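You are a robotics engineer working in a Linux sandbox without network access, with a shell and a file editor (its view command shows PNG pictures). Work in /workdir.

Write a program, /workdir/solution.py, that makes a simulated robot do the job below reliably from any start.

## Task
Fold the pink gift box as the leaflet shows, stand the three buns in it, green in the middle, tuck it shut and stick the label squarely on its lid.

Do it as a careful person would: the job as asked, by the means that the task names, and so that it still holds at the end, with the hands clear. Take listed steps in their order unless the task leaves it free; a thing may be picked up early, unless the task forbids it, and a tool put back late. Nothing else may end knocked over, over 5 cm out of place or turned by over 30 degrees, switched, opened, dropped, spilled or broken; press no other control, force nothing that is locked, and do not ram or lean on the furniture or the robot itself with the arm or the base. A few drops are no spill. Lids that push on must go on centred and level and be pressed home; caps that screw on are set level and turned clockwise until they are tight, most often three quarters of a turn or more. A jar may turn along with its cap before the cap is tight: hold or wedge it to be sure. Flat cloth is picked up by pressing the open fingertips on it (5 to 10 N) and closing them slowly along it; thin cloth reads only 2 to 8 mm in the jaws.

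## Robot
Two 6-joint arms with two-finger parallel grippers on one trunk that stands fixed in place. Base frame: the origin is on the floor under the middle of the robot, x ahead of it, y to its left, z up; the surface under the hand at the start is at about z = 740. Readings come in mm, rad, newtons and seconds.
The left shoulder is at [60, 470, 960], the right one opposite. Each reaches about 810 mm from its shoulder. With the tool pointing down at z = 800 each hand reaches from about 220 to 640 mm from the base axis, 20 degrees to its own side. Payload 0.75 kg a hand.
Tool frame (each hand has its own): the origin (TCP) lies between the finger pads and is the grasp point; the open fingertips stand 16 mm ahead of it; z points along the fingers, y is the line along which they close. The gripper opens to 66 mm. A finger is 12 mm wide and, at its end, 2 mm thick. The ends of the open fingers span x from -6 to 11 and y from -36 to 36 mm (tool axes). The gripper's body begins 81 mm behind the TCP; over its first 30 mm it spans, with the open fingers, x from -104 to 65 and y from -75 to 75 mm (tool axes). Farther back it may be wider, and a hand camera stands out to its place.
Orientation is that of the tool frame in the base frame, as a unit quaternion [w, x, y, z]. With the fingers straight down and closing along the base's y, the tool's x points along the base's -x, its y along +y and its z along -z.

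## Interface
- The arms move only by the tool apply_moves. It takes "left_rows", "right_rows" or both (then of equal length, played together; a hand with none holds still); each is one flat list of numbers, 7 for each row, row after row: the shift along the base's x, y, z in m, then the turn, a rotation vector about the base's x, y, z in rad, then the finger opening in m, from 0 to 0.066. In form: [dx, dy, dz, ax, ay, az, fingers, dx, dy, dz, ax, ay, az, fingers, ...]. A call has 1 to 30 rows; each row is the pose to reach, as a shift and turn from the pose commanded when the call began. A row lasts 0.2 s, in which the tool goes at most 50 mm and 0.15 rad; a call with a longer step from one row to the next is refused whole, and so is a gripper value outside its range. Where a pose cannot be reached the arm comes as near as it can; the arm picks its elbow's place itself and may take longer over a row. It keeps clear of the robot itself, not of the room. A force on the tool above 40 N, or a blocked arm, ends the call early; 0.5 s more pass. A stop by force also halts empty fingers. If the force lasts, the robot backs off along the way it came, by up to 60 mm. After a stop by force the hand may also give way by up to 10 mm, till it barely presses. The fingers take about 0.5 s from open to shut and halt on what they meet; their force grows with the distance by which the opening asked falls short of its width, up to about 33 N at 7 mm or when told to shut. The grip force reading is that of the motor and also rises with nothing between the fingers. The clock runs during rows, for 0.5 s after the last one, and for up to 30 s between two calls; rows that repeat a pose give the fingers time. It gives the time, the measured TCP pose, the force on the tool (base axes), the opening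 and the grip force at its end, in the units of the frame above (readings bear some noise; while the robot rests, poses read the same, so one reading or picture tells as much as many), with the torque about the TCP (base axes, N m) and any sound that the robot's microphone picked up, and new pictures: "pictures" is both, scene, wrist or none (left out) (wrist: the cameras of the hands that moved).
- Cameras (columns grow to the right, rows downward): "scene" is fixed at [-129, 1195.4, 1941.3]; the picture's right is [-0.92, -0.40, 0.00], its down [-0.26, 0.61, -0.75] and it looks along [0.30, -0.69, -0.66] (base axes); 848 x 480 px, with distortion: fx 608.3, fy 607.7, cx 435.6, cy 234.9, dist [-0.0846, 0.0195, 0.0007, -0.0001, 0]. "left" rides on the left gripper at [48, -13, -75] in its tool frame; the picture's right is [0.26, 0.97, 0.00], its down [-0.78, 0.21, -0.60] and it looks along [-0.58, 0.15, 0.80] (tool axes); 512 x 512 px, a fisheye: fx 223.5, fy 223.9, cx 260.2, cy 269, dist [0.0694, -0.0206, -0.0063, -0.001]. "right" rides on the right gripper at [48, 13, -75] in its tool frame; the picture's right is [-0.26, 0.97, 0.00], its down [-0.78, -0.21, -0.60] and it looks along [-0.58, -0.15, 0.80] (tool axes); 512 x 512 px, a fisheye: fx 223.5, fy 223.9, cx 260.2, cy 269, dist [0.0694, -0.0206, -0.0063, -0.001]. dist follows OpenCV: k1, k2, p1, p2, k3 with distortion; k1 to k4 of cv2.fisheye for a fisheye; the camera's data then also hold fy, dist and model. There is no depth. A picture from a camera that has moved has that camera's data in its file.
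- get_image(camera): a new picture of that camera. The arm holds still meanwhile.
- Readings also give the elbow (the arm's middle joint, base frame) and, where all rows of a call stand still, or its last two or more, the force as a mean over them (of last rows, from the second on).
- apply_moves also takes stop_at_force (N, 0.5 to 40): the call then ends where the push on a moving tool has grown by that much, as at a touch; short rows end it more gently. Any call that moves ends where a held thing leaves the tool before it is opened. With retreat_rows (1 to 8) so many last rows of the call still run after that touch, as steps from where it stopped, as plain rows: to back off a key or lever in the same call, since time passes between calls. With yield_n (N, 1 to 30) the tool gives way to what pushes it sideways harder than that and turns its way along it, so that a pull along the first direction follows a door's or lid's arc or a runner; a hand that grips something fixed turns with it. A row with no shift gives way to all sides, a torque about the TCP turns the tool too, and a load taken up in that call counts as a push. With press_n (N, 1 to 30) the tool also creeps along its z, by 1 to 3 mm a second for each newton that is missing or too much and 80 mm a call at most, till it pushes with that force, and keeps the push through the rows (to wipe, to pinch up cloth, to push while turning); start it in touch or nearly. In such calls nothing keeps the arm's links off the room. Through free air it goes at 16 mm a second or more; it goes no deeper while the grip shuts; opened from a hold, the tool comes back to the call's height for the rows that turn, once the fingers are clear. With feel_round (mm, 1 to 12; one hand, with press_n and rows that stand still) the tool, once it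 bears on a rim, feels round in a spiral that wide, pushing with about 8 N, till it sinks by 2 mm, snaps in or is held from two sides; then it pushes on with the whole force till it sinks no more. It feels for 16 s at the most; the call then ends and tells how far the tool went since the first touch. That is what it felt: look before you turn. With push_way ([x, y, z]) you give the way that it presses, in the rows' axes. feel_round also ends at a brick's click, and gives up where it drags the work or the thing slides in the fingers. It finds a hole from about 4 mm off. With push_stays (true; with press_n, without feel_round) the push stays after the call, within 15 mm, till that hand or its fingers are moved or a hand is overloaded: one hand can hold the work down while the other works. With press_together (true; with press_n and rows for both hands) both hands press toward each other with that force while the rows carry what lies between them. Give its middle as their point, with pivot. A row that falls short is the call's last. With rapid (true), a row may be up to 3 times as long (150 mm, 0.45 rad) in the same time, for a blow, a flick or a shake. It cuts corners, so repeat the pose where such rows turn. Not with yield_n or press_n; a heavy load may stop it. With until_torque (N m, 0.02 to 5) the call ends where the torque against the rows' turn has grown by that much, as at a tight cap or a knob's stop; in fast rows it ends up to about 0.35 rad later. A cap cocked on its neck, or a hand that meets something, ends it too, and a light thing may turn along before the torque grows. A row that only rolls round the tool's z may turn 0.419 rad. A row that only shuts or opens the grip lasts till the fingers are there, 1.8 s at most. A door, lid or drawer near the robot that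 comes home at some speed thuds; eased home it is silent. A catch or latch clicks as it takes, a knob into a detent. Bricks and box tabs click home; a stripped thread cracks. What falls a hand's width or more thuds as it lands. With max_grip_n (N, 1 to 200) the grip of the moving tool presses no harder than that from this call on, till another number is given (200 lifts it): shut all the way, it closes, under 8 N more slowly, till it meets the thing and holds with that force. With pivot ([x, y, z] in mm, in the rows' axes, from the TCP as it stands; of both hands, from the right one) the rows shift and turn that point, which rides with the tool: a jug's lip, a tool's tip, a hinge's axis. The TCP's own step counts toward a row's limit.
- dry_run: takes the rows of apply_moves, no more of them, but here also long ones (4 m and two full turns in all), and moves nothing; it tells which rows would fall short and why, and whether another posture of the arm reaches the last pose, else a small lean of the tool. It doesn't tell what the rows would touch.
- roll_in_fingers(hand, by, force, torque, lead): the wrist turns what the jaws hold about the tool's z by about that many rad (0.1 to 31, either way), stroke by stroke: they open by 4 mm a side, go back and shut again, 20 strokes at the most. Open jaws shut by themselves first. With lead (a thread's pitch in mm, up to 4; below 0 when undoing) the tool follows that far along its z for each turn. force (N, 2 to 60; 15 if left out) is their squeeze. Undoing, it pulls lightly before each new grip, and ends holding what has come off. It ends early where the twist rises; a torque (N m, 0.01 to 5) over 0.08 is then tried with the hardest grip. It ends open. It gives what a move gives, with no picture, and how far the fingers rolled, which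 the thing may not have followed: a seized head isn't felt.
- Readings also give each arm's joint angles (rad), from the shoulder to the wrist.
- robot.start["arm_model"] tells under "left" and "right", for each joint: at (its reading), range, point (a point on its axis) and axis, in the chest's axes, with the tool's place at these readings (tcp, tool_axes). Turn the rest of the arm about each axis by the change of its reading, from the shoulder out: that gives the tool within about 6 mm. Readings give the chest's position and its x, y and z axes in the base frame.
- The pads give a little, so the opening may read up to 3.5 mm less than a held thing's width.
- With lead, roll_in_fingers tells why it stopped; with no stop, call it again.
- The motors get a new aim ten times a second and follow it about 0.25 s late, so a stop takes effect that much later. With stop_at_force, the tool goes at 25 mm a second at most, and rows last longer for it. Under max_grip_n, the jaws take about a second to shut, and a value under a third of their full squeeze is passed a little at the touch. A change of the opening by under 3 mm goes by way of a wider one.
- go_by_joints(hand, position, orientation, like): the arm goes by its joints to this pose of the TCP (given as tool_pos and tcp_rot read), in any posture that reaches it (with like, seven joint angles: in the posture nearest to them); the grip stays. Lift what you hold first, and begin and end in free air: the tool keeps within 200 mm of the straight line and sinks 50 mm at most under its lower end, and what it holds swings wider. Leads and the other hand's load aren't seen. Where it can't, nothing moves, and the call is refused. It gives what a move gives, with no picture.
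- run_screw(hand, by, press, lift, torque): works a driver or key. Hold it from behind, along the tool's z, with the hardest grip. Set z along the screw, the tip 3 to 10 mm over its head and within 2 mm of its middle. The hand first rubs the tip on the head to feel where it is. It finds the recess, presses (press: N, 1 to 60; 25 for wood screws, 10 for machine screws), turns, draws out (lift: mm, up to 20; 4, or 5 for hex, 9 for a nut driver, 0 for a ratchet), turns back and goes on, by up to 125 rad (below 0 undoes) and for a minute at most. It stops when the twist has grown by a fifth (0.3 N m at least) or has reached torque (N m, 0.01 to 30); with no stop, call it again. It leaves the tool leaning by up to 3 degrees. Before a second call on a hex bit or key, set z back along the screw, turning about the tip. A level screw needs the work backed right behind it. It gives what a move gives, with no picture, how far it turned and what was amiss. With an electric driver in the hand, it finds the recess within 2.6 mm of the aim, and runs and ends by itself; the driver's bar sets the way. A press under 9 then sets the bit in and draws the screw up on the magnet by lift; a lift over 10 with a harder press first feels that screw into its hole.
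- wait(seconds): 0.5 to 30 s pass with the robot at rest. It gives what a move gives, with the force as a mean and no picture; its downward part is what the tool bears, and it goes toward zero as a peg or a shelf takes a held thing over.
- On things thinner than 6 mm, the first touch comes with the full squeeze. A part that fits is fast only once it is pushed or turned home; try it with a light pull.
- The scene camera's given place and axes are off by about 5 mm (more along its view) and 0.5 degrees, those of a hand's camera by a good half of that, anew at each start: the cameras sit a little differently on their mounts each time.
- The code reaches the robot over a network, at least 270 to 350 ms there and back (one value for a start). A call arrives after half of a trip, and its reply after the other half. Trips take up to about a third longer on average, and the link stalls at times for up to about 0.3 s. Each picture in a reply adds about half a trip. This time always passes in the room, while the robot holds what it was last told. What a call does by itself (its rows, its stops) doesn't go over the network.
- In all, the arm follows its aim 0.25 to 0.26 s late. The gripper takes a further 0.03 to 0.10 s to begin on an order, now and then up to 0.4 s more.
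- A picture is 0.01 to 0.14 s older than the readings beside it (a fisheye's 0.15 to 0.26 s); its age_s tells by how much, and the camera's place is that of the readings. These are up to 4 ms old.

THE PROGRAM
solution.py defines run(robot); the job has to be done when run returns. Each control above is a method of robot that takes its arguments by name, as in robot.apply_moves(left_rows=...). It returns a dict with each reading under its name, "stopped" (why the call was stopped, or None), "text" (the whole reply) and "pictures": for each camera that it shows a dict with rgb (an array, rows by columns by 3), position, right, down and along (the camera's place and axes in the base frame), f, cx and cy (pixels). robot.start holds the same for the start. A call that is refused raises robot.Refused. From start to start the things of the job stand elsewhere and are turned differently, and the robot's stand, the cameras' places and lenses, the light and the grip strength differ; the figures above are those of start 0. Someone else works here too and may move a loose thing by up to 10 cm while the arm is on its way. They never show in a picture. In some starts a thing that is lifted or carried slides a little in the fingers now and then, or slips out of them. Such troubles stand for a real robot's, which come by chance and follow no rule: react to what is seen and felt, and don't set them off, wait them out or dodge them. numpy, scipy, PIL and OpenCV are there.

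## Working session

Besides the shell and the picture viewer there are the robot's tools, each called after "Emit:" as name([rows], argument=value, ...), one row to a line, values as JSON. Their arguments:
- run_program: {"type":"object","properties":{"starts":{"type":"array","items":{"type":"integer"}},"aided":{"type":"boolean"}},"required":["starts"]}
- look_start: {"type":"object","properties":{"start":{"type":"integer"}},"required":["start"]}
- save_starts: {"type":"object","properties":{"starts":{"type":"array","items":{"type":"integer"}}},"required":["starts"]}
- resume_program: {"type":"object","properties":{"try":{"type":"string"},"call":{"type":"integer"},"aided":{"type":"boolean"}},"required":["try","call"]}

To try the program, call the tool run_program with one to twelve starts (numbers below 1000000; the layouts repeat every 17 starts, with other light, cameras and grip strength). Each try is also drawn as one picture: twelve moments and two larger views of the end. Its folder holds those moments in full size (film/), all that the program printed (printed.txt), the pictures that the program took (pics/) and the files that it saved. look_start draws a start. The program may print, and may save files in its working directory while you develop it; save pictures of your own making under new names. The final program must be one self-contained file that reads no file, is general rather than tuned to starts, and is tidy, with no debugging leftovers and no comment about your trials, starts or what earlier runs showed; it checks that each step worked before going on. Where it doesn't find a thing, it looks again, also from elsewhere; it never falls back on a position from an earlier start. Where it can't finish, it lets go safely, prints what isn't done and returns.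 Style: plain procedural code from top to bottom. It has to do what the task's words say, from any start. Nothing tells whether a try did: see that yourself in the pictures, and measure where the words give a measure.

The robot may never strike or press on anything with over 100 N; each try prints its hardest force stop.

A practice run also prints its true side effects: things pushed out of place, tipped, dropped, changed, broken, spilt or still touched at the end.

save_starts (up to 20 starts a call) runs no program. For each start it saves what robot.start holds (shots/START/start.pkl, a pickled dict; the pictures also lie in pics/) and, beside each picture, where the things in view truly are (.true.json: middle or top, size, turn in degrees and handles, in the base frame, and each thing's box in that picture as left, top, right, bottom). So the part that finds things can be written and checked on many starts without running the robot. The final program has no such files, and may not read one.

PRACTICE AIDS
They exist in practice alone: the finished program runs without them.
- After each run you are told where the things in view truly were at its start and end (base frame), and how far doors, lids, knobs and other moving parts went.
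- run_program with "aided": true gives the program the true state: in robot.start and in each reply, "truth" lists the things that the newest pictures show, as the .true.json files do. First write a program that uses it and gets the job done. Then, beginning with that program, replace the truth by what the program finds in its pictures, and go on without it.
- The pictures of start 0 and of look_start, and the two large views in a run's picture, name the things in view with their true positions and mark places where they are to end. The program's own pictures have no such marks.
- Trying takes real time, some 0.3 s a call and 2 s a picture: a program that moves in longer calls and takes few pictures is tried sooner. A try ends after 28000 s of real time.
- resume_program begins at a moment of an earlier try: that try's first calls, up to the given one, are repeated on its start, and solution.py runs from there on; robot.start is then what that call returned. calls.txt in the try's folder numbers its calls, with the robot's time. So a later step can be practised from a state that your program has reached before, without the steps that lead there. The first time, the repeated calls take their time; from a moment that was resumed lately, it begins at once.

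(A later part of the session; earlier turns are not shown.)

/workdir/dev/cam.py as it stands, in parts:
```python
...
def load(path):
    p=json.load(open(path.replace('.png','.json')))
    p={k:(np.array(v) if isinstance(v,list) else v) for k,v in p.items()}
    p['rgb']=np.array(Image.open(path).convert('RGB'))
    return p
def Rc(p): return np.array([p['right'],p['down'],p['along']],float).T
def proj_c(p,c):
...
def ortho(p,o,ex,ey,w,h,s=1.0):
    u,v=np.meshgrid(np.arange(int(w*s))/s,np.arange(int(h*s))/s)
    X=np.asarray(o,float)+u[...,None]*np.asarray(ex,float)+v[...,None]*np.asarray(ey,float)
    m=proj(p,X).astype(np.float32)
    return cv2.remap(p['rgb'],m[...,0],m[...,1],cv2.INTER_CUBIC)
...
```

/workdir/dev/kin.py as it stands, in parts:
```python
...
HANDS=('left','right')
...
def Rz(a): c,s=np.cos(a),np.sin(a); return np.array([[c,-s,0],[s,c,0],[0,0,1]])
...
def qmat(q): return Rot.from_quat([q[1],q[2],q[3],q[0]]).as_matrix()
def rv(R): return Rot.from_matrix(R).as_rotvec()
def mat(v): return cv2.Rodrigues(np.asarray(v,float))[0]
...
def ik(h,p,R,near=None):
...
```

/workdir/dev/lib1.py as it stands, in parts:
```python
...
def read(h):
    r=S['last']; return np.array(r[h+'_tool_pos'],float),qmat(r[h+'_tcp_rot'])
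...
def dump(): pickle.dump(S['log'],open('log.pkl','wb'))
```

View /workdir/pics/a.png

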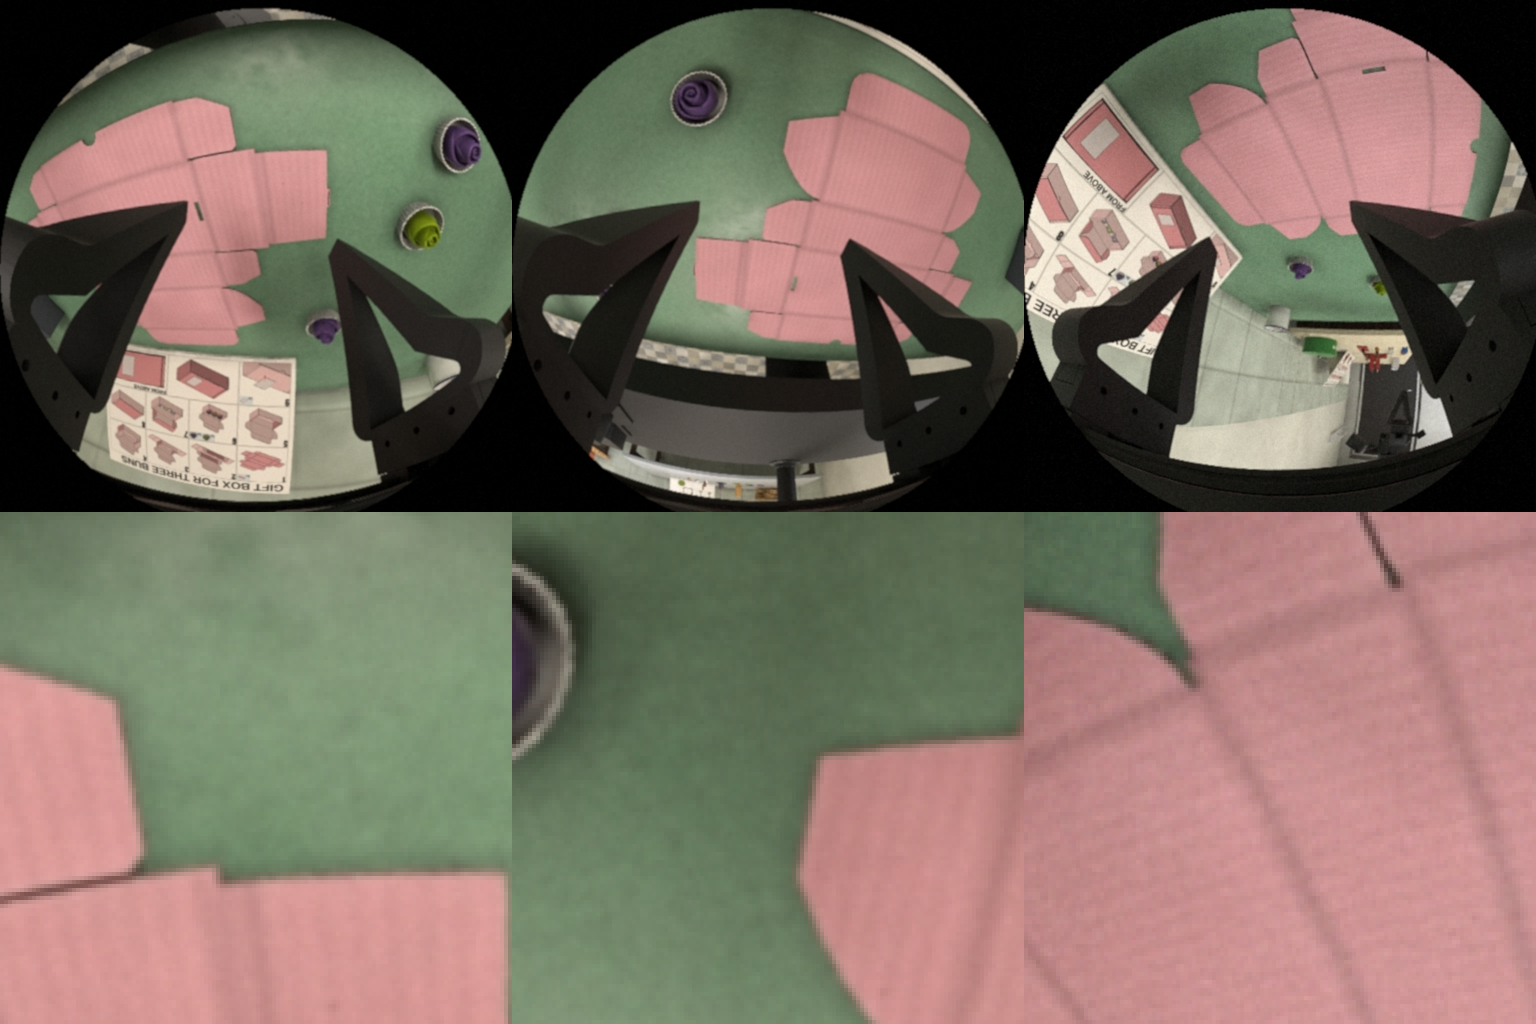

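```bash
cd /workdir/dev; cat > a2.py <<'EOF'
from kin import *
np.set_printoptions(precision=1,suppress=True,linewidth=170)
L=pickle.load(open(f'../runs/003_start9/log.pkl','rb'))
h='right'
for i in list(range(1,2))+list(range(39,len(L))):
    r=L[i]; p,R=r['cmd'][h][:2]; q=ik(h,p,R); q0=ik(h,*L[i-1]['cmd'][h][:2])
    print(i,r['time_s'],np.array(r[h+'_tool_pos'])-p,np.degrees(rv(R.T@qmat(r[h+'_tcp_rot']))),(np.delete(r[h+'_joint angles'],2)-q)*1000,q-q0)
print(L[42]['text'])
EOF
python3 a2.py
```

```text
1 3.6 [1.8 0.8 5.9] [-0.7  0.3 -0.2] [ -8.1   4.3 -23.6  14.   23.7 -15.1] [-0.8 -0.7  1.1  0.  -0.3 -0.8]
39 137.1 [-0.1 -6.7  0.3] [-0.1  0.6 -0.2] [-11.2 -18.6  21.4  25.5  -7.9 -35.5] [ 1.   0.5 -0.2 -0.7 -0.8  1.1]
40 139.5 [-1.1 -1.5 -1.7] [-1.   0.9  0.1] [ -9.7   0.4  -1.   63.2   6.1 -67.1] [-0.  -0.1  0.2  0.4 -0.2 -0.8]
41 142.2 [-3.9 -2.5  2.4] [-1.   0.6 -0. ] [ -8.1 -11.1   6.7  19.2  13.3 -14.5] [-0.4 -0.1 -0.2  0.3  0.8 -0.3]
42 145.1 [-3.3 -3.   1.6] [-1.7  0.4  1. ] [-10.2   4.8 -10.7   0.9  42.2  10.4] [-0.4  0.3 -0.2  0.7 -0.2 -1.4]
43 150.9 [-1.8 -6.   1.6] [-1.5 -2.6  0.2] [  6.3  12.8 -27.8 -16.1  62.7  10.4] [ 0.9  0.4 -0.6 -0.9  0.2 -1.7]
44 154.2 [-2.  -1.5 -9.2] [-3.6 -1.7 -0.2] [  0.3  37.9 -55.  -13.5  84.9   6.3] [-0.2 -0.3  0.4  0.3 -0.5  0.8]
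45 157.8 [-3.4  0.5 -5.8] [-2.3  0.6 -0.2] [ -5.7  15.8 -15.3  47.   30.5 -47.1] [-0.1 -0.2  0.3 -0.3 -0.1  1.6]
46 161.5 [-2.9 -1.4  2. ] [-1.3  0.4  0.4] [-5.8 -2.9 10.8 16.9 13.   0.5] [-0.5  0.4 -0.5  0.7  1.1  0.3]
47 166.3 [  0.5  -2.5 -11.7] [-3.7 -1.3  0.4] [ -6.3  47.2 -60.4   8.5  84.1  -2.6] [ 0.5 -0.1  0.  -0.6 -0.8 -1.6]
48 169.4 [ 2.5 -0.3 -2. ] [-2.7 -0.7 -0. ] [ -9.6  35.3 -44.8  10.6  58.5 -14. ] [ 0.2 -0.3  0.4  0.   0.3  0.3]
49 173.9 [-4.7 -3.4  0.1] [-0.7  0.8 -0.5] [ -2.4 -13.4  23.6  17.3  -2.1 -17.7] [-0.1  0.3 -0.4 -0.  -0.   2. ]
50 178.9 [-0.7  0.3 -2.7] [-2.4 -2.2  0.4] [  6.1  33.8 -47.8  -9.6  69.1  15.3] [-0.4 -0.4  0.4  0.1 -0.2 -2.8]
51 184.4 [ 0.5 -1.6  1.6] [-0.6  0.4  0.2] [-10.2  -5.8   1.3  42.6  11.8 -44.7] [ 0.4 -0.1  0.5  0.4 -0.7  2.7]
52 187.1 [-3.9  0.7  4.5] [-1.8  0.3  1. ] [-4.8 -0.1 -6.8 23.3 31.4  6.9] [-0.5  0.1 -0.4  0.   1.  -0.9]
53 190.1 [-0.1 -2.   2.5] [-0.4  0.2  0. ] [ -8.2 -10.7   5.7   8.6   3.5 -10.5] [ 0.3 -0.1  0.1 -0.3 -0.2  1.3]
54 193.8 [ 0.9 -2.3  6.3] [-1.2  0.1  0.3] [-14.2 -17.9  -5.3  64.4   3.5 -67.7] [ 0.3  0.1 -0.  -0.9 -0.6 -0.4]
55 199.4 [ 0.9 -2.7  6.4] [-1.2 -1.4  0.7] [ -2.3  -1.4 -21.6  20.6  40.8 -15.8] [ 0.2  0.3 -0.2 -0.2  0.5 -2.4]
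56 203.5 [-4.5 -3.7  0.3] [-2.8 -0.4 -0.9] [ -3.2  10.1 -28.7  31.3  59.4 -40.2] [-0.4  0.1 -0.5  0.6 -0.   0.9]
57 207.1 [ 1.2 -1.6  1.1] [-1.9 -2.1 -0.1] [ -3.7  12.6 -36.3  61.7  41.9 -58.3] [ 0.4 -0.6  0.9 -0.7 -0.2 -0.4]
58 209.8 [-3.4 -5.5  4.4] [-2.3 -1.5 -0.3] [ -0.4  -4.9 -18.6  35.1  63.9 -37.5] [-0.3  0.1 -0.1  0.7 -0.1 -0.1]
59 212.6 [ 0.1 -7.3 -1.1] [-2.9 -0.6 -0.6] [-13.6   9.1 -23.3  30.8  56.4 -37.7] [ 0.   0.6 -1.   0.1  0.4  0.4]
60 216.3 [-2.5 -1.6 -2.9] [-1.5  1.2 -0.6] [ -8.3   9.3  -5.8  25.2  24.6 -29.9] [-0.2 -0.4  0.6  0.4 -0.1  1.1]
61 222.3 [-2.3 -0.1  5.4] [-0.9 -1.6 -0.5] [ 13.8  -6.5 -17.9 -34.8  28.1  28.2] [-0.3  0.1 -0.   0.3  0.1  2.7]
62 226.8 [ 0.2 -3.3 -3.6] [0.5 0.4 0.6] [-4.8  4.7  4.4  2.5  1.1  3.1] [ 0.3 -0.  -0.  -0.5 -0.1 -1.4]
63 232.3 [-6.9 -2.6  0.5] [-2.5 -1.5  0.2] [  1.   -6.1 -13.1 -41.7  66.9  45.1] [-0.2 -0.1  0.3  0.6 -0.7 -3.3]
64 234.9 [-1.3 -4.9  0.5] [-2.5 -1.6  0.9] [ -3.4  25.7 -46.1  -8.1  70.9  19.6] [-0.   0.4 -0.8 -0.3  1.1 -0. ]
65 237.8 [ 0.2 -2.7  2.2] [-2.2 -1.3 -0.2] [  -8.4  -15.5  -21.7  150.1  -11.3 -160.8] [ 0.3 -0.6  1.4 -1.9 -0.9  2. ]
66 241.4 [-4.2 -1.8  0.2] [-2.2  0.5 -0.5] [ -6.9   2.6 -12.1  31.1  42.9 -36. ] [-0.4  0.3 -0.9  1.7  0.3 -0.5]
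67 244.3 [-3.4 -5.6 -0.4] [-1.6  0.6  0.1] [ -9.4  -8.2  16.7  22.7  15.2 -17.7] [ 0.2  0.4 -0.5  0.2  0.3  0.3]
68 248.3 [-2.6  0.6 -6.1] [-2.7 -2.2  0.2] [  8.4  41.3 -51.9 -10.4  71.2  15.4] [-0.2 -0.2  0.3 -0.2 -0.  -1.9]
69 251.4 [-1.7 -4.6 -4.6] [-3.   0.4 -0.5] [-11.   15.8 -15.3  34.6  42.5 -37.7] [ 0.5 -0.1  0.1 -0.  -0.1  1.6]
70 254.3 [-4.1  0.3  0.5] [-2.1  0.  -1. ] [ -4.2   1.3 -15.8  45.2  25.4 -52.3] [-0.2 -0.2  0.4 -0.5 -0.1  0.5]
71 258.7 [-2.2  1.   6.3] [-0.7 -0.3 -0. ] [  0.5 -18.4  10.5  10.9   0.4  -3.1] [-0.7  0.2 -0.3  1.3  0.2  0.4]
72 263.4 [-1.2 -3.9  0.6] [-2.3 -0.2  0.7] [-10.   12.  -19.7  18.   45.8  -0.8] [ 0.7  0.2 -0.5 -0.5  0.3 -1.2]
73 267.4 [-1.2 -4.3  0.3] [-0.5  0.2 -0.5] [ -5.9 -16.2  24.3  10.9 -10.6 -17.6] [ 0.  -0.1  0.2 -0.6 -0.3  1.8]
74 271.3 [-4.4 -2.7  1. ] [-2.7 -0.5  0.5] [ -5.8  19.6 -33.   16.2  59.5   7.4] [-0.4  0.2 -0.4  0.5  0.5 -2.1]
75 275.8 [0.  2.8 6.4] [-1.3  0.1 -0.3] [ -5.1  -4.7 -18.6  21.   21.7 -15.1] [-0.4 -1.   1.1 -0.2 -0.2  1.6]
76 278.0 [-0.1  1.6  6.5] [-0.9  0.  -0.1] [ -5.1  -4.7 -16.6  16.   21.7 -12.1] [0. 0. 0. 0. 0. 0.]
77 280.6 [-0.5  1.8  6.3] [-1.   0.1 -0.1] [ -5.1  -6.7 -16.6  17.   21.7 -12.1] [0. 0. 0. 0. 0. 0.]
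78 283.3 [-0.9  1.9  6.3] [-1.1  0.1 -0.1] [ -7.1  -6.7 -14.6  19.   21.7 -12.1] [0. 0. 0. 0. 0. 0.]
time_s: 145.1
left_tool_pos: [330.2, 418.1, 1002.6]
left_tcp_rot: [-0.002, 0.002, 1.0, -0.003]
left_ft_force: [1.9, -0.6, 0.9]
left_mean force: [1.56, -1.21, 0.42]
left_torque: [0.02, 0.04, 0.05]
left_finger_gap: 66.0
left_grip_force: 0.1
left_joint angles: [0.185, -0.253, 0.0, 2.035, 0.005, 1.363, 0.18]
left_elbow: [43.0, 473.1, 1264.9]
right_tool_pos: [460.5, -204.6, 930.2]
right_tcp_rot: [0.155, -0.532, 0.774, 0.305]
right_ft_force: [-4.0, -1.2, 0.3]
right_mean force: [-3.94, -1.18, -0.13]
right_torque: [-0.04, 0.01, -0.02]
right_finger_gap: 66.0
right_grip_force: 0.0
right_joint angles: [0.319, 0.394, 0.0, 1.628, 0.782, 1.114, -1.246]
right_elbow: [221.8, -417.2, 1214.1]
right joints allow a turn about the tool's z of: [4.189, -1.745]
chest position: [0.0, 0.0, 960.1]
chest axes: [[1.0, 0.0, 0.0], [0.0, 1.0, 0.0], [0.0, 0.0, 1.0]]
```

```bash
cd /workdir/dev; cat > pnp0.py <<'EOF'
from kin import *
from cam import *
from scipy.ndimage import map_coordinates, gaussian_filter
np.set_printoptions(precision=1,suppress=True,linewidth=170)
# half outline (Y>0), going from the front middle round the left to the flap's middle
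HALF=np.array([(-110,10),(-110,100),(-108,101),(-108,124),(-95,148),(-57,148),(-54,145),(-51.5,145),(-51.5,168),(-47,168),(-47,224),(47,224),(47,168),(51.5,168),(51.5,145),(54,145),(57,148),(95,148),(108,124),(108,101),(112,100),(118,112),(130,125),(150,136),(165,142),(185,142),(203,96),(208,92),(208,88),(243,88),(255,83),(260,70),(260,0)],float)
def samples(H,step=4):
    P=[];N=[];I=[]
    for sg in (1,-1):
        for i,(a,b) in enumerate(zip(H[:-1],H[1:])):
            L=np.linalg.norm(b-a)
            if L<10: continue
            d=(b-a)/L
            for t in np.arange(3,L-2.9,step):
                P.append((a+d*t)*[1,sg]); N.append(np.array([-d[1],d[0]])*[1,sg]); I.append(i)
    return np.c_[np.array(P),np.full(len(P),2.9)],np.c_[np.array(N),np.zeros(len(P))],np.array(I)
def boxpose(L):
    T={}
    for r in L:
        for t in r.get('truth',[]): T[t['name']]=t
    g=lambda n:np.array(T['pink gift box '+n]['centre'])
    v=sum(g('left '+n)-g('right '+n) for n in ('inner wall','wall top','outer wall','back ear','front ear'))
    c=np.mean([g(s+' '+n) for s in HANDS for n in ('inner wall','wall top','outer wall','back ear','front ear')],0); c[2]=740
    return c,Rz(np.arctan2(-v[0],v[1]))
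def fit(p,c,Rb,P,N):
    im=p['rgb'].astype(float); ch=gaussian_filter((im[...,0]-im[...,1])/(im[...,0]+im[...,1]+20),0.6); red=gaussian_filter(im[...,0]-0.5*im[...,1],0.5)
    t=Rb.T@(p['position']-c); R=Rb.T@Rc(p)
    for w in (30,20,12,6,4,3):
        uv=proj_c(p,(P-t)@R); tg=proj_c(p,(P+np.cross(N,[0,0,1])-t)@R)-uv; n=np.c_[tg[:,1],-tg[:,0]]; n/=np.linalg.norm(n,axis=1,keepdims=True)
        n*=np.sign(((proj_c(p,(P+N-t)@R)-uv)*n).sum(1))[:,None]
        s=np.arange(-w-3,w+3.01,0.5); g=uv[:,None]+n[:,None]*s[None,:,None]
        a=map_coordinates(ch,[g[...,1],g[...,0]],order=1); b=map_coordinates(red,[g[...,1],g[...,0]],order=1)
        ok=(a[:,:-12]>0.07)&(a[:,12:]<-0.05); d=(b[:,4:-8]-b[:,8:-4])*ok
        k=d.argmax(1); k=np.clip(k,1,d.shape[1]-2); i=np.arange(len(k)); dd=b[:,4:-8]-b[:,8:-4]
        y0,y1,y2=dd[i,k-1],dd[i,k],dd[i,k+1]; off=s[6:-6][k]+0.5*np.clip(0.5*(y0-y2)/(y0-2*y1+y2-1e-9),-1,1)
        good=d[i,k]>8; m=uv+n*off[:,None]
        if good.sum()<30: return None
        f=lambda x:((proj_c(p,(P[good]-t-x[:3])@(mat(x[3:]/200)@R))-m[good])*n[good]).sum(1)
        o=least_squares(f,np.zeros(6),loss='cauchy',f_scale=max(0.5,w/6)); t=t+o.x[:3]; R=mat(o.x[3:]/200)@R
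    return t,R,good,o.fun,m
if __name__=='__main__':
    P,N,I=samples(HALF); acc=0; cnt=0
    for s in (9,13):
        L=pickle.load(open(f'../runs/003_start{s}/log.pkl','rb')); c,Rb=boxpose(L)
        for r in L[2:-3]:
            for h,p in r['pictures'].items():
                o=fit(p,c,Rb,P,N)
                if o is None or np.median(abs(o[3]))>0.7 or o[2].sum()<150: continue
                t,R=o[:2]; q=dict(p,position=t,right=R[:,0],down=R[:,1],along=R[:,2])
                im=ortho(q,[270,240,2.9],[0,-1,0],[-1,0,0],480,390,3.5).astype(float)
                u,v=np.meshgrid(240-np.arange(im.shape[1])/3.5,270-np.arange(im.shape[0])/3.5)
                w=(cv2.erode((cv2.blur(im.sum(2),(25,25))>230).astype(np.uint8),np.ones((35,35))))*(t[2]/((u-t[1])**2+(v-t[0])**2+t[2]**2)*200)**6
                acc=acc+im*w[...,None]; cnt=cnt+w
    im=(acc/(cnt[...,None]+1e-9)).astype(np.uint8)
    for x,y in HALF: cv2.circle(im,(int(round((240-y)*3.5)),int(round((270-x)*3.5))),2,(255,255,0),-1)
    Image.fromarray(im).save('../pics/blank.png')
EOF
time python3 pnp0.py
```

```text
real	1m19.438s
user	1m7.108s
sys	0m16.716s
```

View /workdir/pics/blank.png

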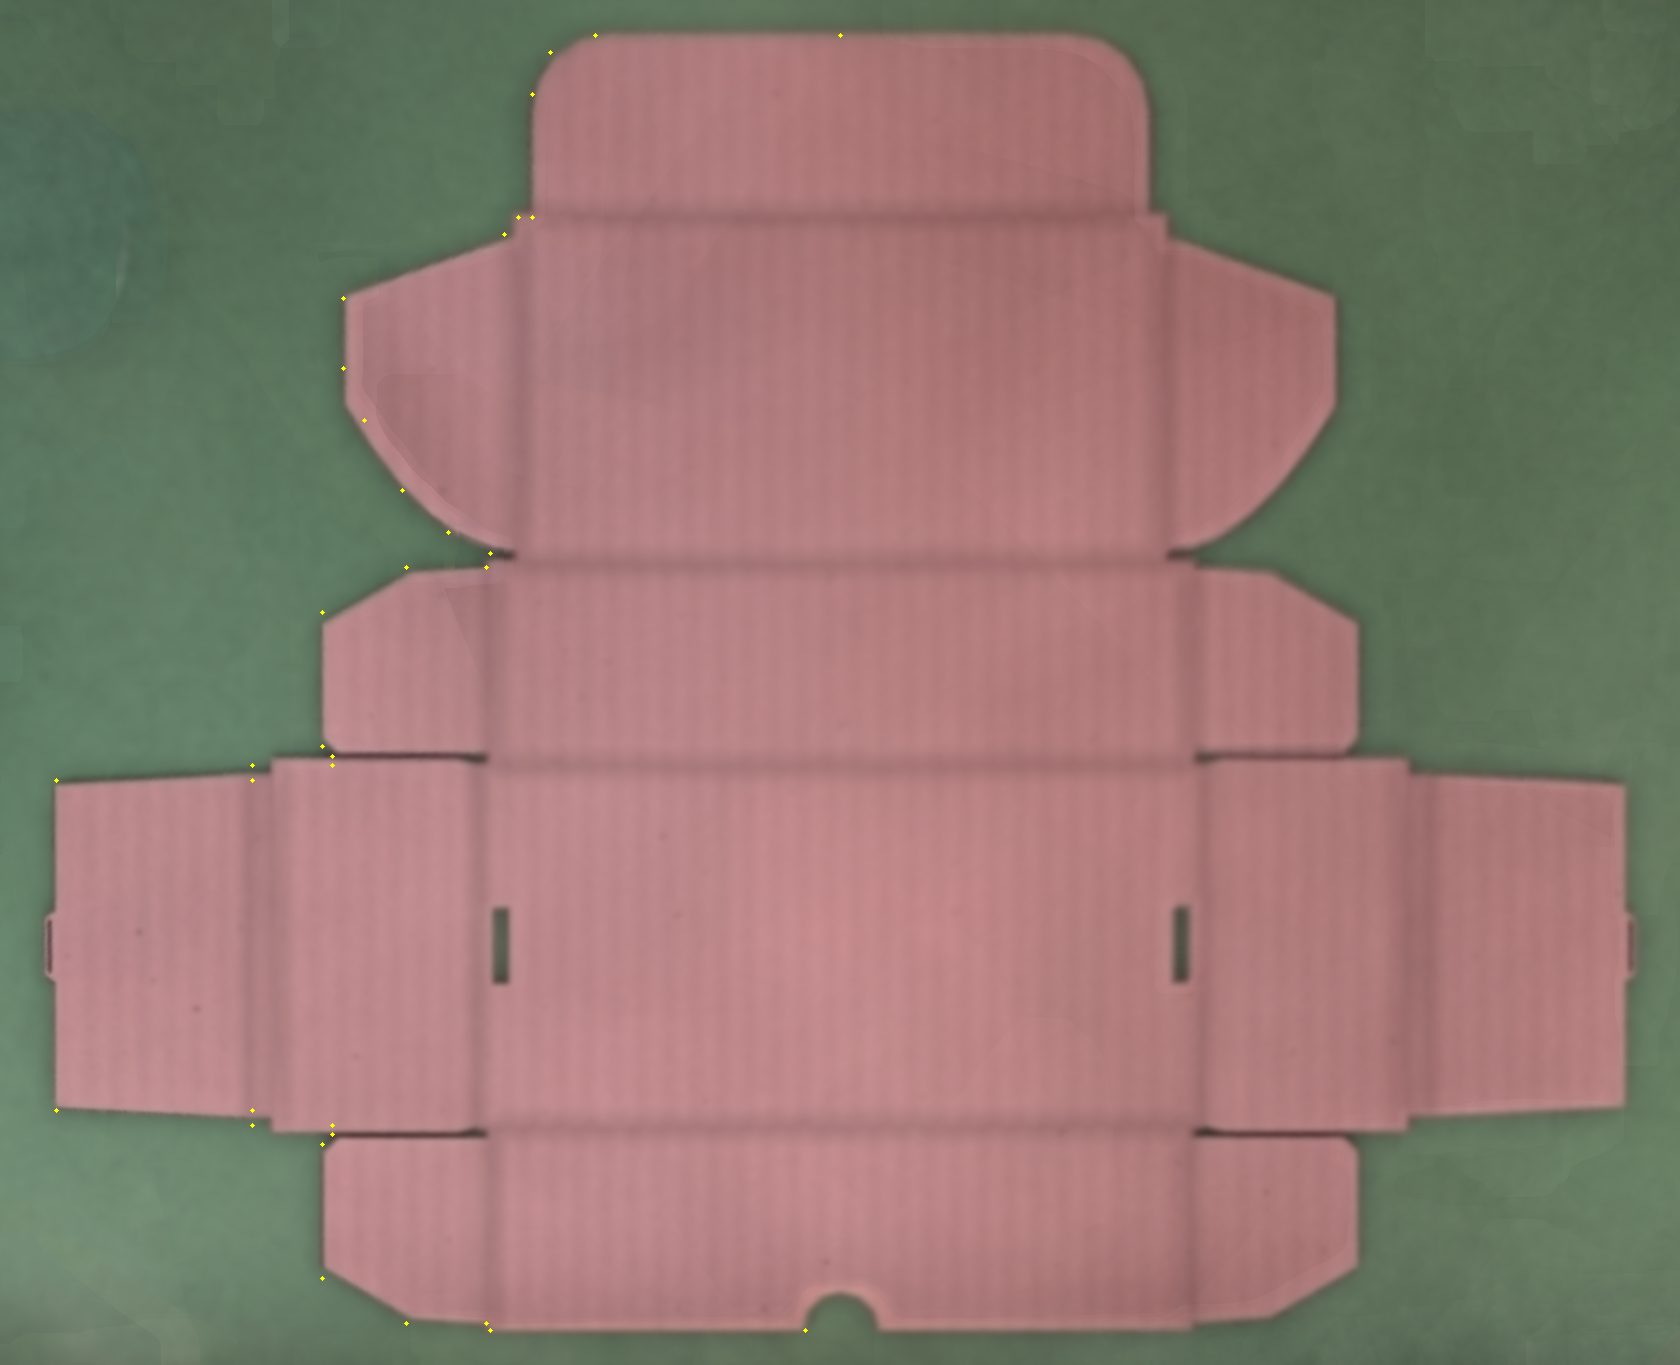

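```bash
cd /workdir/dev; python3 - <<'EOF'
import re
s=open('pnp0.py').read()
s=re.sub(r"HALF=np.array\(.*\n","HALF=np.array([(-110,10.5),(-110,101),(-108,101),(-106,123),(-92,147.7),(-58.5,147.7),(-55,144),(-53.3,147),(-53.3,162.2),(-49,162.2),(-49,168.5),(-46,224.2),(-10,224.2),(-9,227),(0,227),(9,227),(10,224.2),(46,224.2),(49,168.5),(49,162.2),(53.3,162.2),(53.3,147),(55,144),(58.5,147.7),(92,147.7),(106,123),(107,111),(114,104),(119.5,112),(131,125.3),(154.5,141.4),(185,141.4),(202.3,93.2),(209,93.2),(209,88),(239,88),(246,86.5),(253,82),(258,75),(260,66),(260,0)],float)\n",s)
open('pnp0.py','w').write(s)
EOF
cat > a3.py <<'EOF'
from pnp0 import *
P,N,I=samples(HALF); out={}; RES=[]
for s in (9,13,1,12):
    L=pickle.load(open(f'../runs/003_start{s}/log.pkl','rb')); c,Rb=boxpose(L)
    for i,r in enumerate(L[:-3]):
        for h,p in r['pictures'].items():
            if h=='scene' or i<2: continue
            o=fit(p,c,Rb,P,N)
            if o is None or np.median(abs(o[3]))>0.5 or o[2].sum()<110: print('skip',s,i); continue
            t,R=o[:2]; pr,Rr=np.array(r[h+'_tool_pos']),qmat(r[h+'_tcp_rot'])
            RES.append((I[o[2]],o[3]))
            out.setdefault((s,h),[]).append(dict(i=i,ct=c+Rb@t,Rt=Rb@R,cr=p['position'],Rcr=Rc(p),pr=pr,Rr=Rr,q=np.delete(r[h+'_joint angles'],2),cmd=r['cmd'][h],prev=L[i-1]['cmd'][h],F=r[h+'_ft_force'],res=np.median(abs(o[3]))))
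pickle.dump(out,open('cal.pkl','wb'))
a=np.concatenate([x[0] for x in RES]); b=np.concatenate([x[1] for x in RES])
print({int(k):round(float(np.median(b[a==k])),2) for k in set(a)},np.median(abs(b)))
for d in out[9,'right']:
    dR=d['Rt']@d['Rcr'].T; pt=d['ct']+dR@(d['pr']-d['cr']); Rt=dR@d['Rr']
    print(d['i'],'true-read',pt-d['pr'],np.degrees(rv(dR)),'tool',d['Rr'].T@(pt-d['pr']),np.degrees(d['Rr'].T@rv(dR)),'true-cmd',pt-d['cmd'][0],np.degrees(rv(d['cmd'][1].T@Rt)),d['q'],round(d['res'],2))
for k,v in out.items(): print(k,np.mean([d['Rr'].T@(d['cr']-d['pr']) for d in v],0),list(np.round(np.mean([d['Rr'].T@d['Rcr'] for d in v],0).T.ravel(),4).tolist()))
EOF
time python3 a3.py
```

```text
skip 9 43
skip 1 27
skip 1 43
skip 1 48
skip 1 59
skip 1 69
skip 1 72
{0: 0.06, 2: -0.07, 3: -0.03, 4: -0.01, 7: 0.04, 10: -0.03, 11: -0.15, 16: -0.09, 17: 0.04, 20: 0.11, 23: 0.09, 24: 0.16, 25: 0.02, 28: -0.21, 29: -0.09, 30: 0.18, 31: -0.02, 34: 0.23, 39: -0.11} 0.1191751098277461
39 true-read [ 4.1 -8.1  0.5] [ 1.6  3.2 -3.4] tool [-1.4 -8.9 -1.1] [0.  1.7 4.6] true-cmd [  4.  -14.8   0.8] [-0.   2.4  4.4] [ 1.1  0.3  1.8 -0.6  0.6  1.2] 0.11
40 true-read [ 3.7 -4.6  3.8] [ 1.5  3.  -4. ] tool [-0.7 -5.6 -4.1] [-0.7  0.4  5.2] true-cmd [ 2.6 -6.   2. ] [-1.6  1.3  5.2] [ 1.1  0.1  2.  -0.2  0.4  0.4] 0.11
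41 true-read [-1.8  4.6  4.1] [ 2.9  2.6 -2.7] tool [-1.2  5.  -3.8] [-4.   0.1  2.6] true-cmd [-5.8  2.1  6.5] [-4.9  0.8  2.6] [0.8 0.1 1.9 0.1 1.3 0.1] 0.12
42 true-read [ 7.5 -2.  12.3] [ 3.9  1.1 -3.4] tool [ -8.4  -3.6 -11.4] [-0.4 -4.3  2.9] true-cmd [ 4.2 -5.1 13.9] [-2.1 -3.9  4. ] [ 0.3  0.4  1.6  0.8  1.1 -1.2] 0.11
44 true-read [ 1.4 -4.3  5.4] [ 2.3  3.2 -2.6] tool [ 2.3  1.7 -6.4] [ 1.7 -2.2  3.9] true-cmd [-0.5 -5.8 -3.9] [-2.  -3.8  3.8] [ 1.   0.6  1.3  0.2  0.9 -2.1] 0.1
45 true-read [ 1.7 -4.4  2.6] [ 2.8  2.7 -2.8] tool [ 3.2 -2.9 -3.2] [-1.6 -1.5  4.3] true-cmd [-1.7 -3.9 -3.2] [-3.9 -0.8  4.1] [ 0.9  0.3  1.6 -0.1  0.7 -0.6] 0.14
46 true-read [ 6.7  1.9 10.5] [ 4.1  1.3 -2.4] tool [ -3.5   5.3 -10.9] [-4.5 -2.   0. ] true-cmd [ 3.8  0.5 12.5] [-5.9 -1.6  0.5] [ 0.4  0.7  1.1  0.6  1.8 -0.3] 0.15
47 true-read [-0.5 -5.1  1.7] [ 3.1  3.2 -1.8] tool [ 2.1  3.9 -3.2] [ 1.1 -3.1  3.4] true-cmd [  0.   -7.7 -10. ] [-2.6 -4.3  4. ] [ 0.9  0.6  1.1 -0.   1.  -1.8] 0.12
48 true-read [-5.4 -0.4  5. ] [ 2.1  3.5 -2.5] tool [-4.6  3.1 -4.8] [ 0.2 -4.2  2.3] true-cmd [-2.9 -0.7  3. ] [-2.6 -4.8  2.4] [ 1.1  0.3  1.6  0.   1.3 -1.6] 0.14
49 true-read [0.2 0.5 4.3] [ 2.2  3.4 -2.3] tool [-0.8  0.4 -4.2] [-3.5  1.4  2.7] true-cmd [-4.5 -2.9  4.3] [-4.2  2.2  2.2] [ 1.   0.6  1.2 -0.   1.2  0.4] 0.13
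50 true-read [-2.9 -2.8  2.4] [ 3.7  2.4 -2.4] tool [-2.3  2.7 -3.1] [ 3.1 -2.4  3.2] true-cmd [-3.6 -2.5 -0.3] [ 0.7 -4.5  3.7] [ 0.6  0.3  1.6  0.   1.1 -2.4] 0.11
51 true-read [ 7.4 -3.8  6.2] [ 1.7  2.5 -4.1] tool [-7.5 -3.8 -6. ] [-0.8 -0.5  5. ] true-cmd [ 7.9 -5.4  7.8] [-1.4 -0.1  5.2] [1.  0.1 2.1 0.4 0.3 0.2] 0.14
52 true-read [3.  4.6 9.6] [ 3.6  1.9 -3. ] tool [-6.2  3.9 -8.3] [-3.3 -3.3  2. ] true-cmd [-0.9  5.4 14. ] [-5.1 -3.   3. ] [ 0.6  0.2  1.7  0.4  1.4 -0.6] 0.12
53 true-read [1.  3.5 6.3] [ 2.4  2.9 -3.1] tool [-0.8  4.2 -5.9] [-2.9  2.3  3.2] true-cmd [0.9 1.5 8.8] [-3.3  2.5  3.2] [0.9 0.1 1.9 0.2 1.1 0.7] 0.14
54 true-read [ 2.7 -8.3 -0.3] [ 1.6  3.4 -3.3] tool [ 7.3 -4.5 -1.4] [-1.6  1.   4.6] true-cmd [  3.6 -10.5   6. ] [-2.8  1.1  4.9] [ 1.2  0.2  1.8 -0.7  0.6  0.3] 0.12
55 true-read [ -0.3 -15.9  -5.3] [ 0.9  3.5 -3.8] tool [-14.3   6.9   5.3] [ 1.5 -4.2  2.7] true-cmd [  0.6 -18.6   1.1] [ 0.3 -5.5  3.5] [ 1.3  0.6  1.6 -1.   1.1 -2.1] 0.12
56 true-read [-3.1 -4.9 -2.5] [ 2.5  3.3 -2.4] tool [1.  6.1 1.3] [-1.6 -3.4  3. ] true-cmd [-7.6 -8.6 -2.2] [-4.5 -3.7  2.2] [ 1.   0.7  1.2 -0.4  1.1 -1.2] 0.13
57 true-read [ -0.1 -15.8  -6.6] [ 0.7  3.4 -3.8] tool [-12.   11.9   2.3] [-0.7 -3.8  3.4] true-cmd [  1.2 -17.4  -5.5] [-2.7 -5.8  3.4] [ 1.4  0.1  2.1 -1.1  0.9 -1.6] 0.12
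58 true-read [-4.9 -6.6 -0.5] [ 1.6  3.  -3.7] tool [-4.5  6.8 -1.3] [ 0.2 -2.8  4.1] true-cmd [ -8.3 -12.1   3.8] [-2.1 -4.2  3.8] [ 1.1  0.2  2.  -0.4  0.8 -1.7] 0.12
59 true-read [-2.7 -4.3 -0. ] [ 2.   3.5 -2.2] tool [ 0.3  4.9 -0.9] [-0.9 -3.5  2.8] true-cmd [ -2.6 -11.6  -1.1] [-3.8 -4.1  2.3] [ 1.1  0.8  1.  -0.2  1.2 -1.3] 0.1
60 true-read [0.1 1.7 6.7] [ 2.5  3.  -2.9] tool [-2.6  1.5 -6.3] [-3.3 -1.3  3.3] true-cmd [-2.4  0.1  3.8] [-4.8 -0.1  2.8] [ 0.9  0.3  1.6  0.2  1.1 -0.3] 0.1
61 true-read [ 3.1 -1.8  7.2] [ 3.3  2.3 -3.2] tool [ 0.9  1.1 -7.9] [2.9 3.1 2.9] true-cmd [ 0.8 -1.9 12.6] [2.  1.5 2.4] [0.7 0.4 1.6 0.4 1.2 2.5] 0.08
62 true-read [ 1.4 -0.7  3.3] [ 2.2  3.2 -3.2] tool [-1.7 -0.4 -3.2] [-1.6  3.2  3.5] true-cmd [ 1.6 -3.9 -0.2] [-1.1  3.6  4. ] [ 0.9  0.4  1.6 -0.1  1.1  1. ] 0.11
63 true-read [ 3.8 -6.9  4.3] [ 2.8  2.3 -3.6] tool [ 6.6  0.8 -6. ] [ 1.3 -0.7  4.9] true-cmd [-3.1 -9.4  4.8] [-1.2 -2.1  5.1] [ 0.8  0.3  1.9  0.4  0.4 -2.2] 0.12
64 true-read [-1.1 -1.4  7. ] [ 3.4  2.8 -1.9] tool [-2.4  1.  -6.8] [ 3.4 -3.1  1.5] true-cmd [-2.4 -6.3  7.5] [ 0.9 -4.7  2.5] [ 0.8  0.7  1.   0.2  1.5 -2.3] 0.12
65 true-read [  0.5 -14.7  -4.2] [ 1.3  2.5 -4.4] tool [ 3.  15.  -0.4] [-2.6 -0.5  4.6] true-cmd [  0.7 -17.4  -2. ] [-4.8 -1.7  4.3] [ 1.1  0.   2.4 -1.5  0.5 -0.5] 0.1
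66 true-read [-0.1 -2.   3. ] [ 3.5  2.5 -2.5] tool [ 1.1 -0.8 -3.3] [-1.9 -2.5  3.9] true-cmd [-4.3 -3.9  3.2] [-4.1 -1.9  3.4] [ 0.7  0.3  1.5  0.   0.9 -0.8] 0.14
67 true-read [1.  0.2 6.9] [ 2.6  3.3 -2.4] tool [-1.5 -0.3 -6.8] [-3.2 -2.2  2.8] true-cmd [-2.4 -5.4  6.5] [-4.9 -1.5  3. ] [ 1.   0.7  1.1  0.2  1.2 -0.5] 0.11
68 true-read [-3.3 -3.2  2.4] [ 3.3  2.9 -2.4] tool [-3.3  3.1 -2.6] [ 3.2 -2.8  2.7] true-cmd [-6.  -2.6 -3.7] [ 0.4 -4.9  3. ] [ 0.8  0.5  1.3 -0.1  1.3 -2.4] 0.12
69 true-read [-3.1 -2.1  3.4] [ 1.7  3.5 -2.7] tool [ 0.1  3.3 -3.8] [-2.  -2.8  3.3] true-cmd [-4.8 -6.7 -1.3] [-5.  -2.3  2.9] [ 1.2  0.4  1.5 -0.   1.1 -0.9] 0.08
70 true-read [-5.4 -3.5 -2.9] [ 2.1  3.  -3.2] tool [2.8 6.4 0.8] [-3.3 -1.   3.4] true-cmd [-9.6 -3.2 -2.3] [-5.4 -0.9  2.5] [ 1.   0.2  1.9 -0.5  1.  -0.4] 0.12
71 true-read [10.6 -1.4 11.6] [ 3.5  1.3 -3.4] tool [ -8.2   6.7 -11.6] [-4.1 -0.6  2.9] true-cmd [ 8.3 -0.4 17.9] [-4.8 -0.9  2.8] [0.4 0.4 1.6 0.7 1.1 0.1] 0.13
72 true-read [-1.6  0.5  8.2] [ 2.6  3.4 -2. ] tool [-2.8  2.2 -7.6] [-1.3 -4.2  1.8] true-cmd [-2.8 -3.4  8.8] [-3.6 -4.3  2.6] [ 1.   0.6  1.1  0.2  1.4 -1.1] 0.13
73 true-read [-0.3 -2.1  0.2] [ 2.   3.4 -2.5] tool [ 1.1 -1.8 -0.3] [-2.4  2.5  3.1] true-cmd [-1.4 -6.4  0.5] [-2.9  2.7  2.6] [ 1.1  0.5  1.4 -0.3  1.1  0.7] 0.11
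74 true-read [-0.8  0.3  6.5] [ 3.9  2.4 -1.6] tool [-1.7  1.7 -6.1] [-0.4 -4.8  0.9] true-cmd [-5.3 -2.4  7.5] [-3.1 -5.2  1.5] [ 0.6  0.7  0.9  0.2  1.7 -1.4] 0.14
(9, 'left') [ 47.9 -12.8 -73.9] [0.257, 0.9664, 0.0004, -0.7757, 0.2065, -0.5964, -0.5765, 0.153, 0.8027]
(9, 'right') [ 48.5  12.4 -73.7] [-0.2555, 0.9668, -0.0006, -0.776, -0.2054, -0.5963, -0.5767, -0.1519, 0.8027]
(13, 'left') [ 48.4 -12.9 -73.8] [0.2567, 0.9665, 0.0003, -0.7759, 0.2062, -0.5962, -0.5763, 0.1528, 0.8028]
(13, 'right') [ 48.5  13.2 -73.8] [-0.2562, 0.9666, -0.0008, -0.7756, -0.206, -0.5966, -0.5769, -0.1523, 0.8025]
(1, 'left') [ 48.1 -12.9 -73.9] [0.258, 0.9662, 0.0003, -0.7754, 0.2072, -0.5965, -0.5763, 0.1536, 0.8026]
(1, 'right') [ 48.6  12.7 -74. ] [-0.2552, 0.9669, -0.0008, -0.7759, -0.2053, -0.5964, -0.5769, -0.1516, 0.8027]
(12, 'left') [ 48.1 -12.5 -74.3] [0.2551, 0.9669, 0.0003, -0.7758, 0.2049, -0.5968, -0.5772, 0.152, 0.8024]
(12, 'right') [ 48.   12.5 -73.7] [-0.2565, 0.9665, 0.0002, -0.7759, -0.2058, -0.5963, -0.5763, -0.1532, 0.8027]
real	0m16.846s
user	0m16.684s
sys	0m0.280s
```

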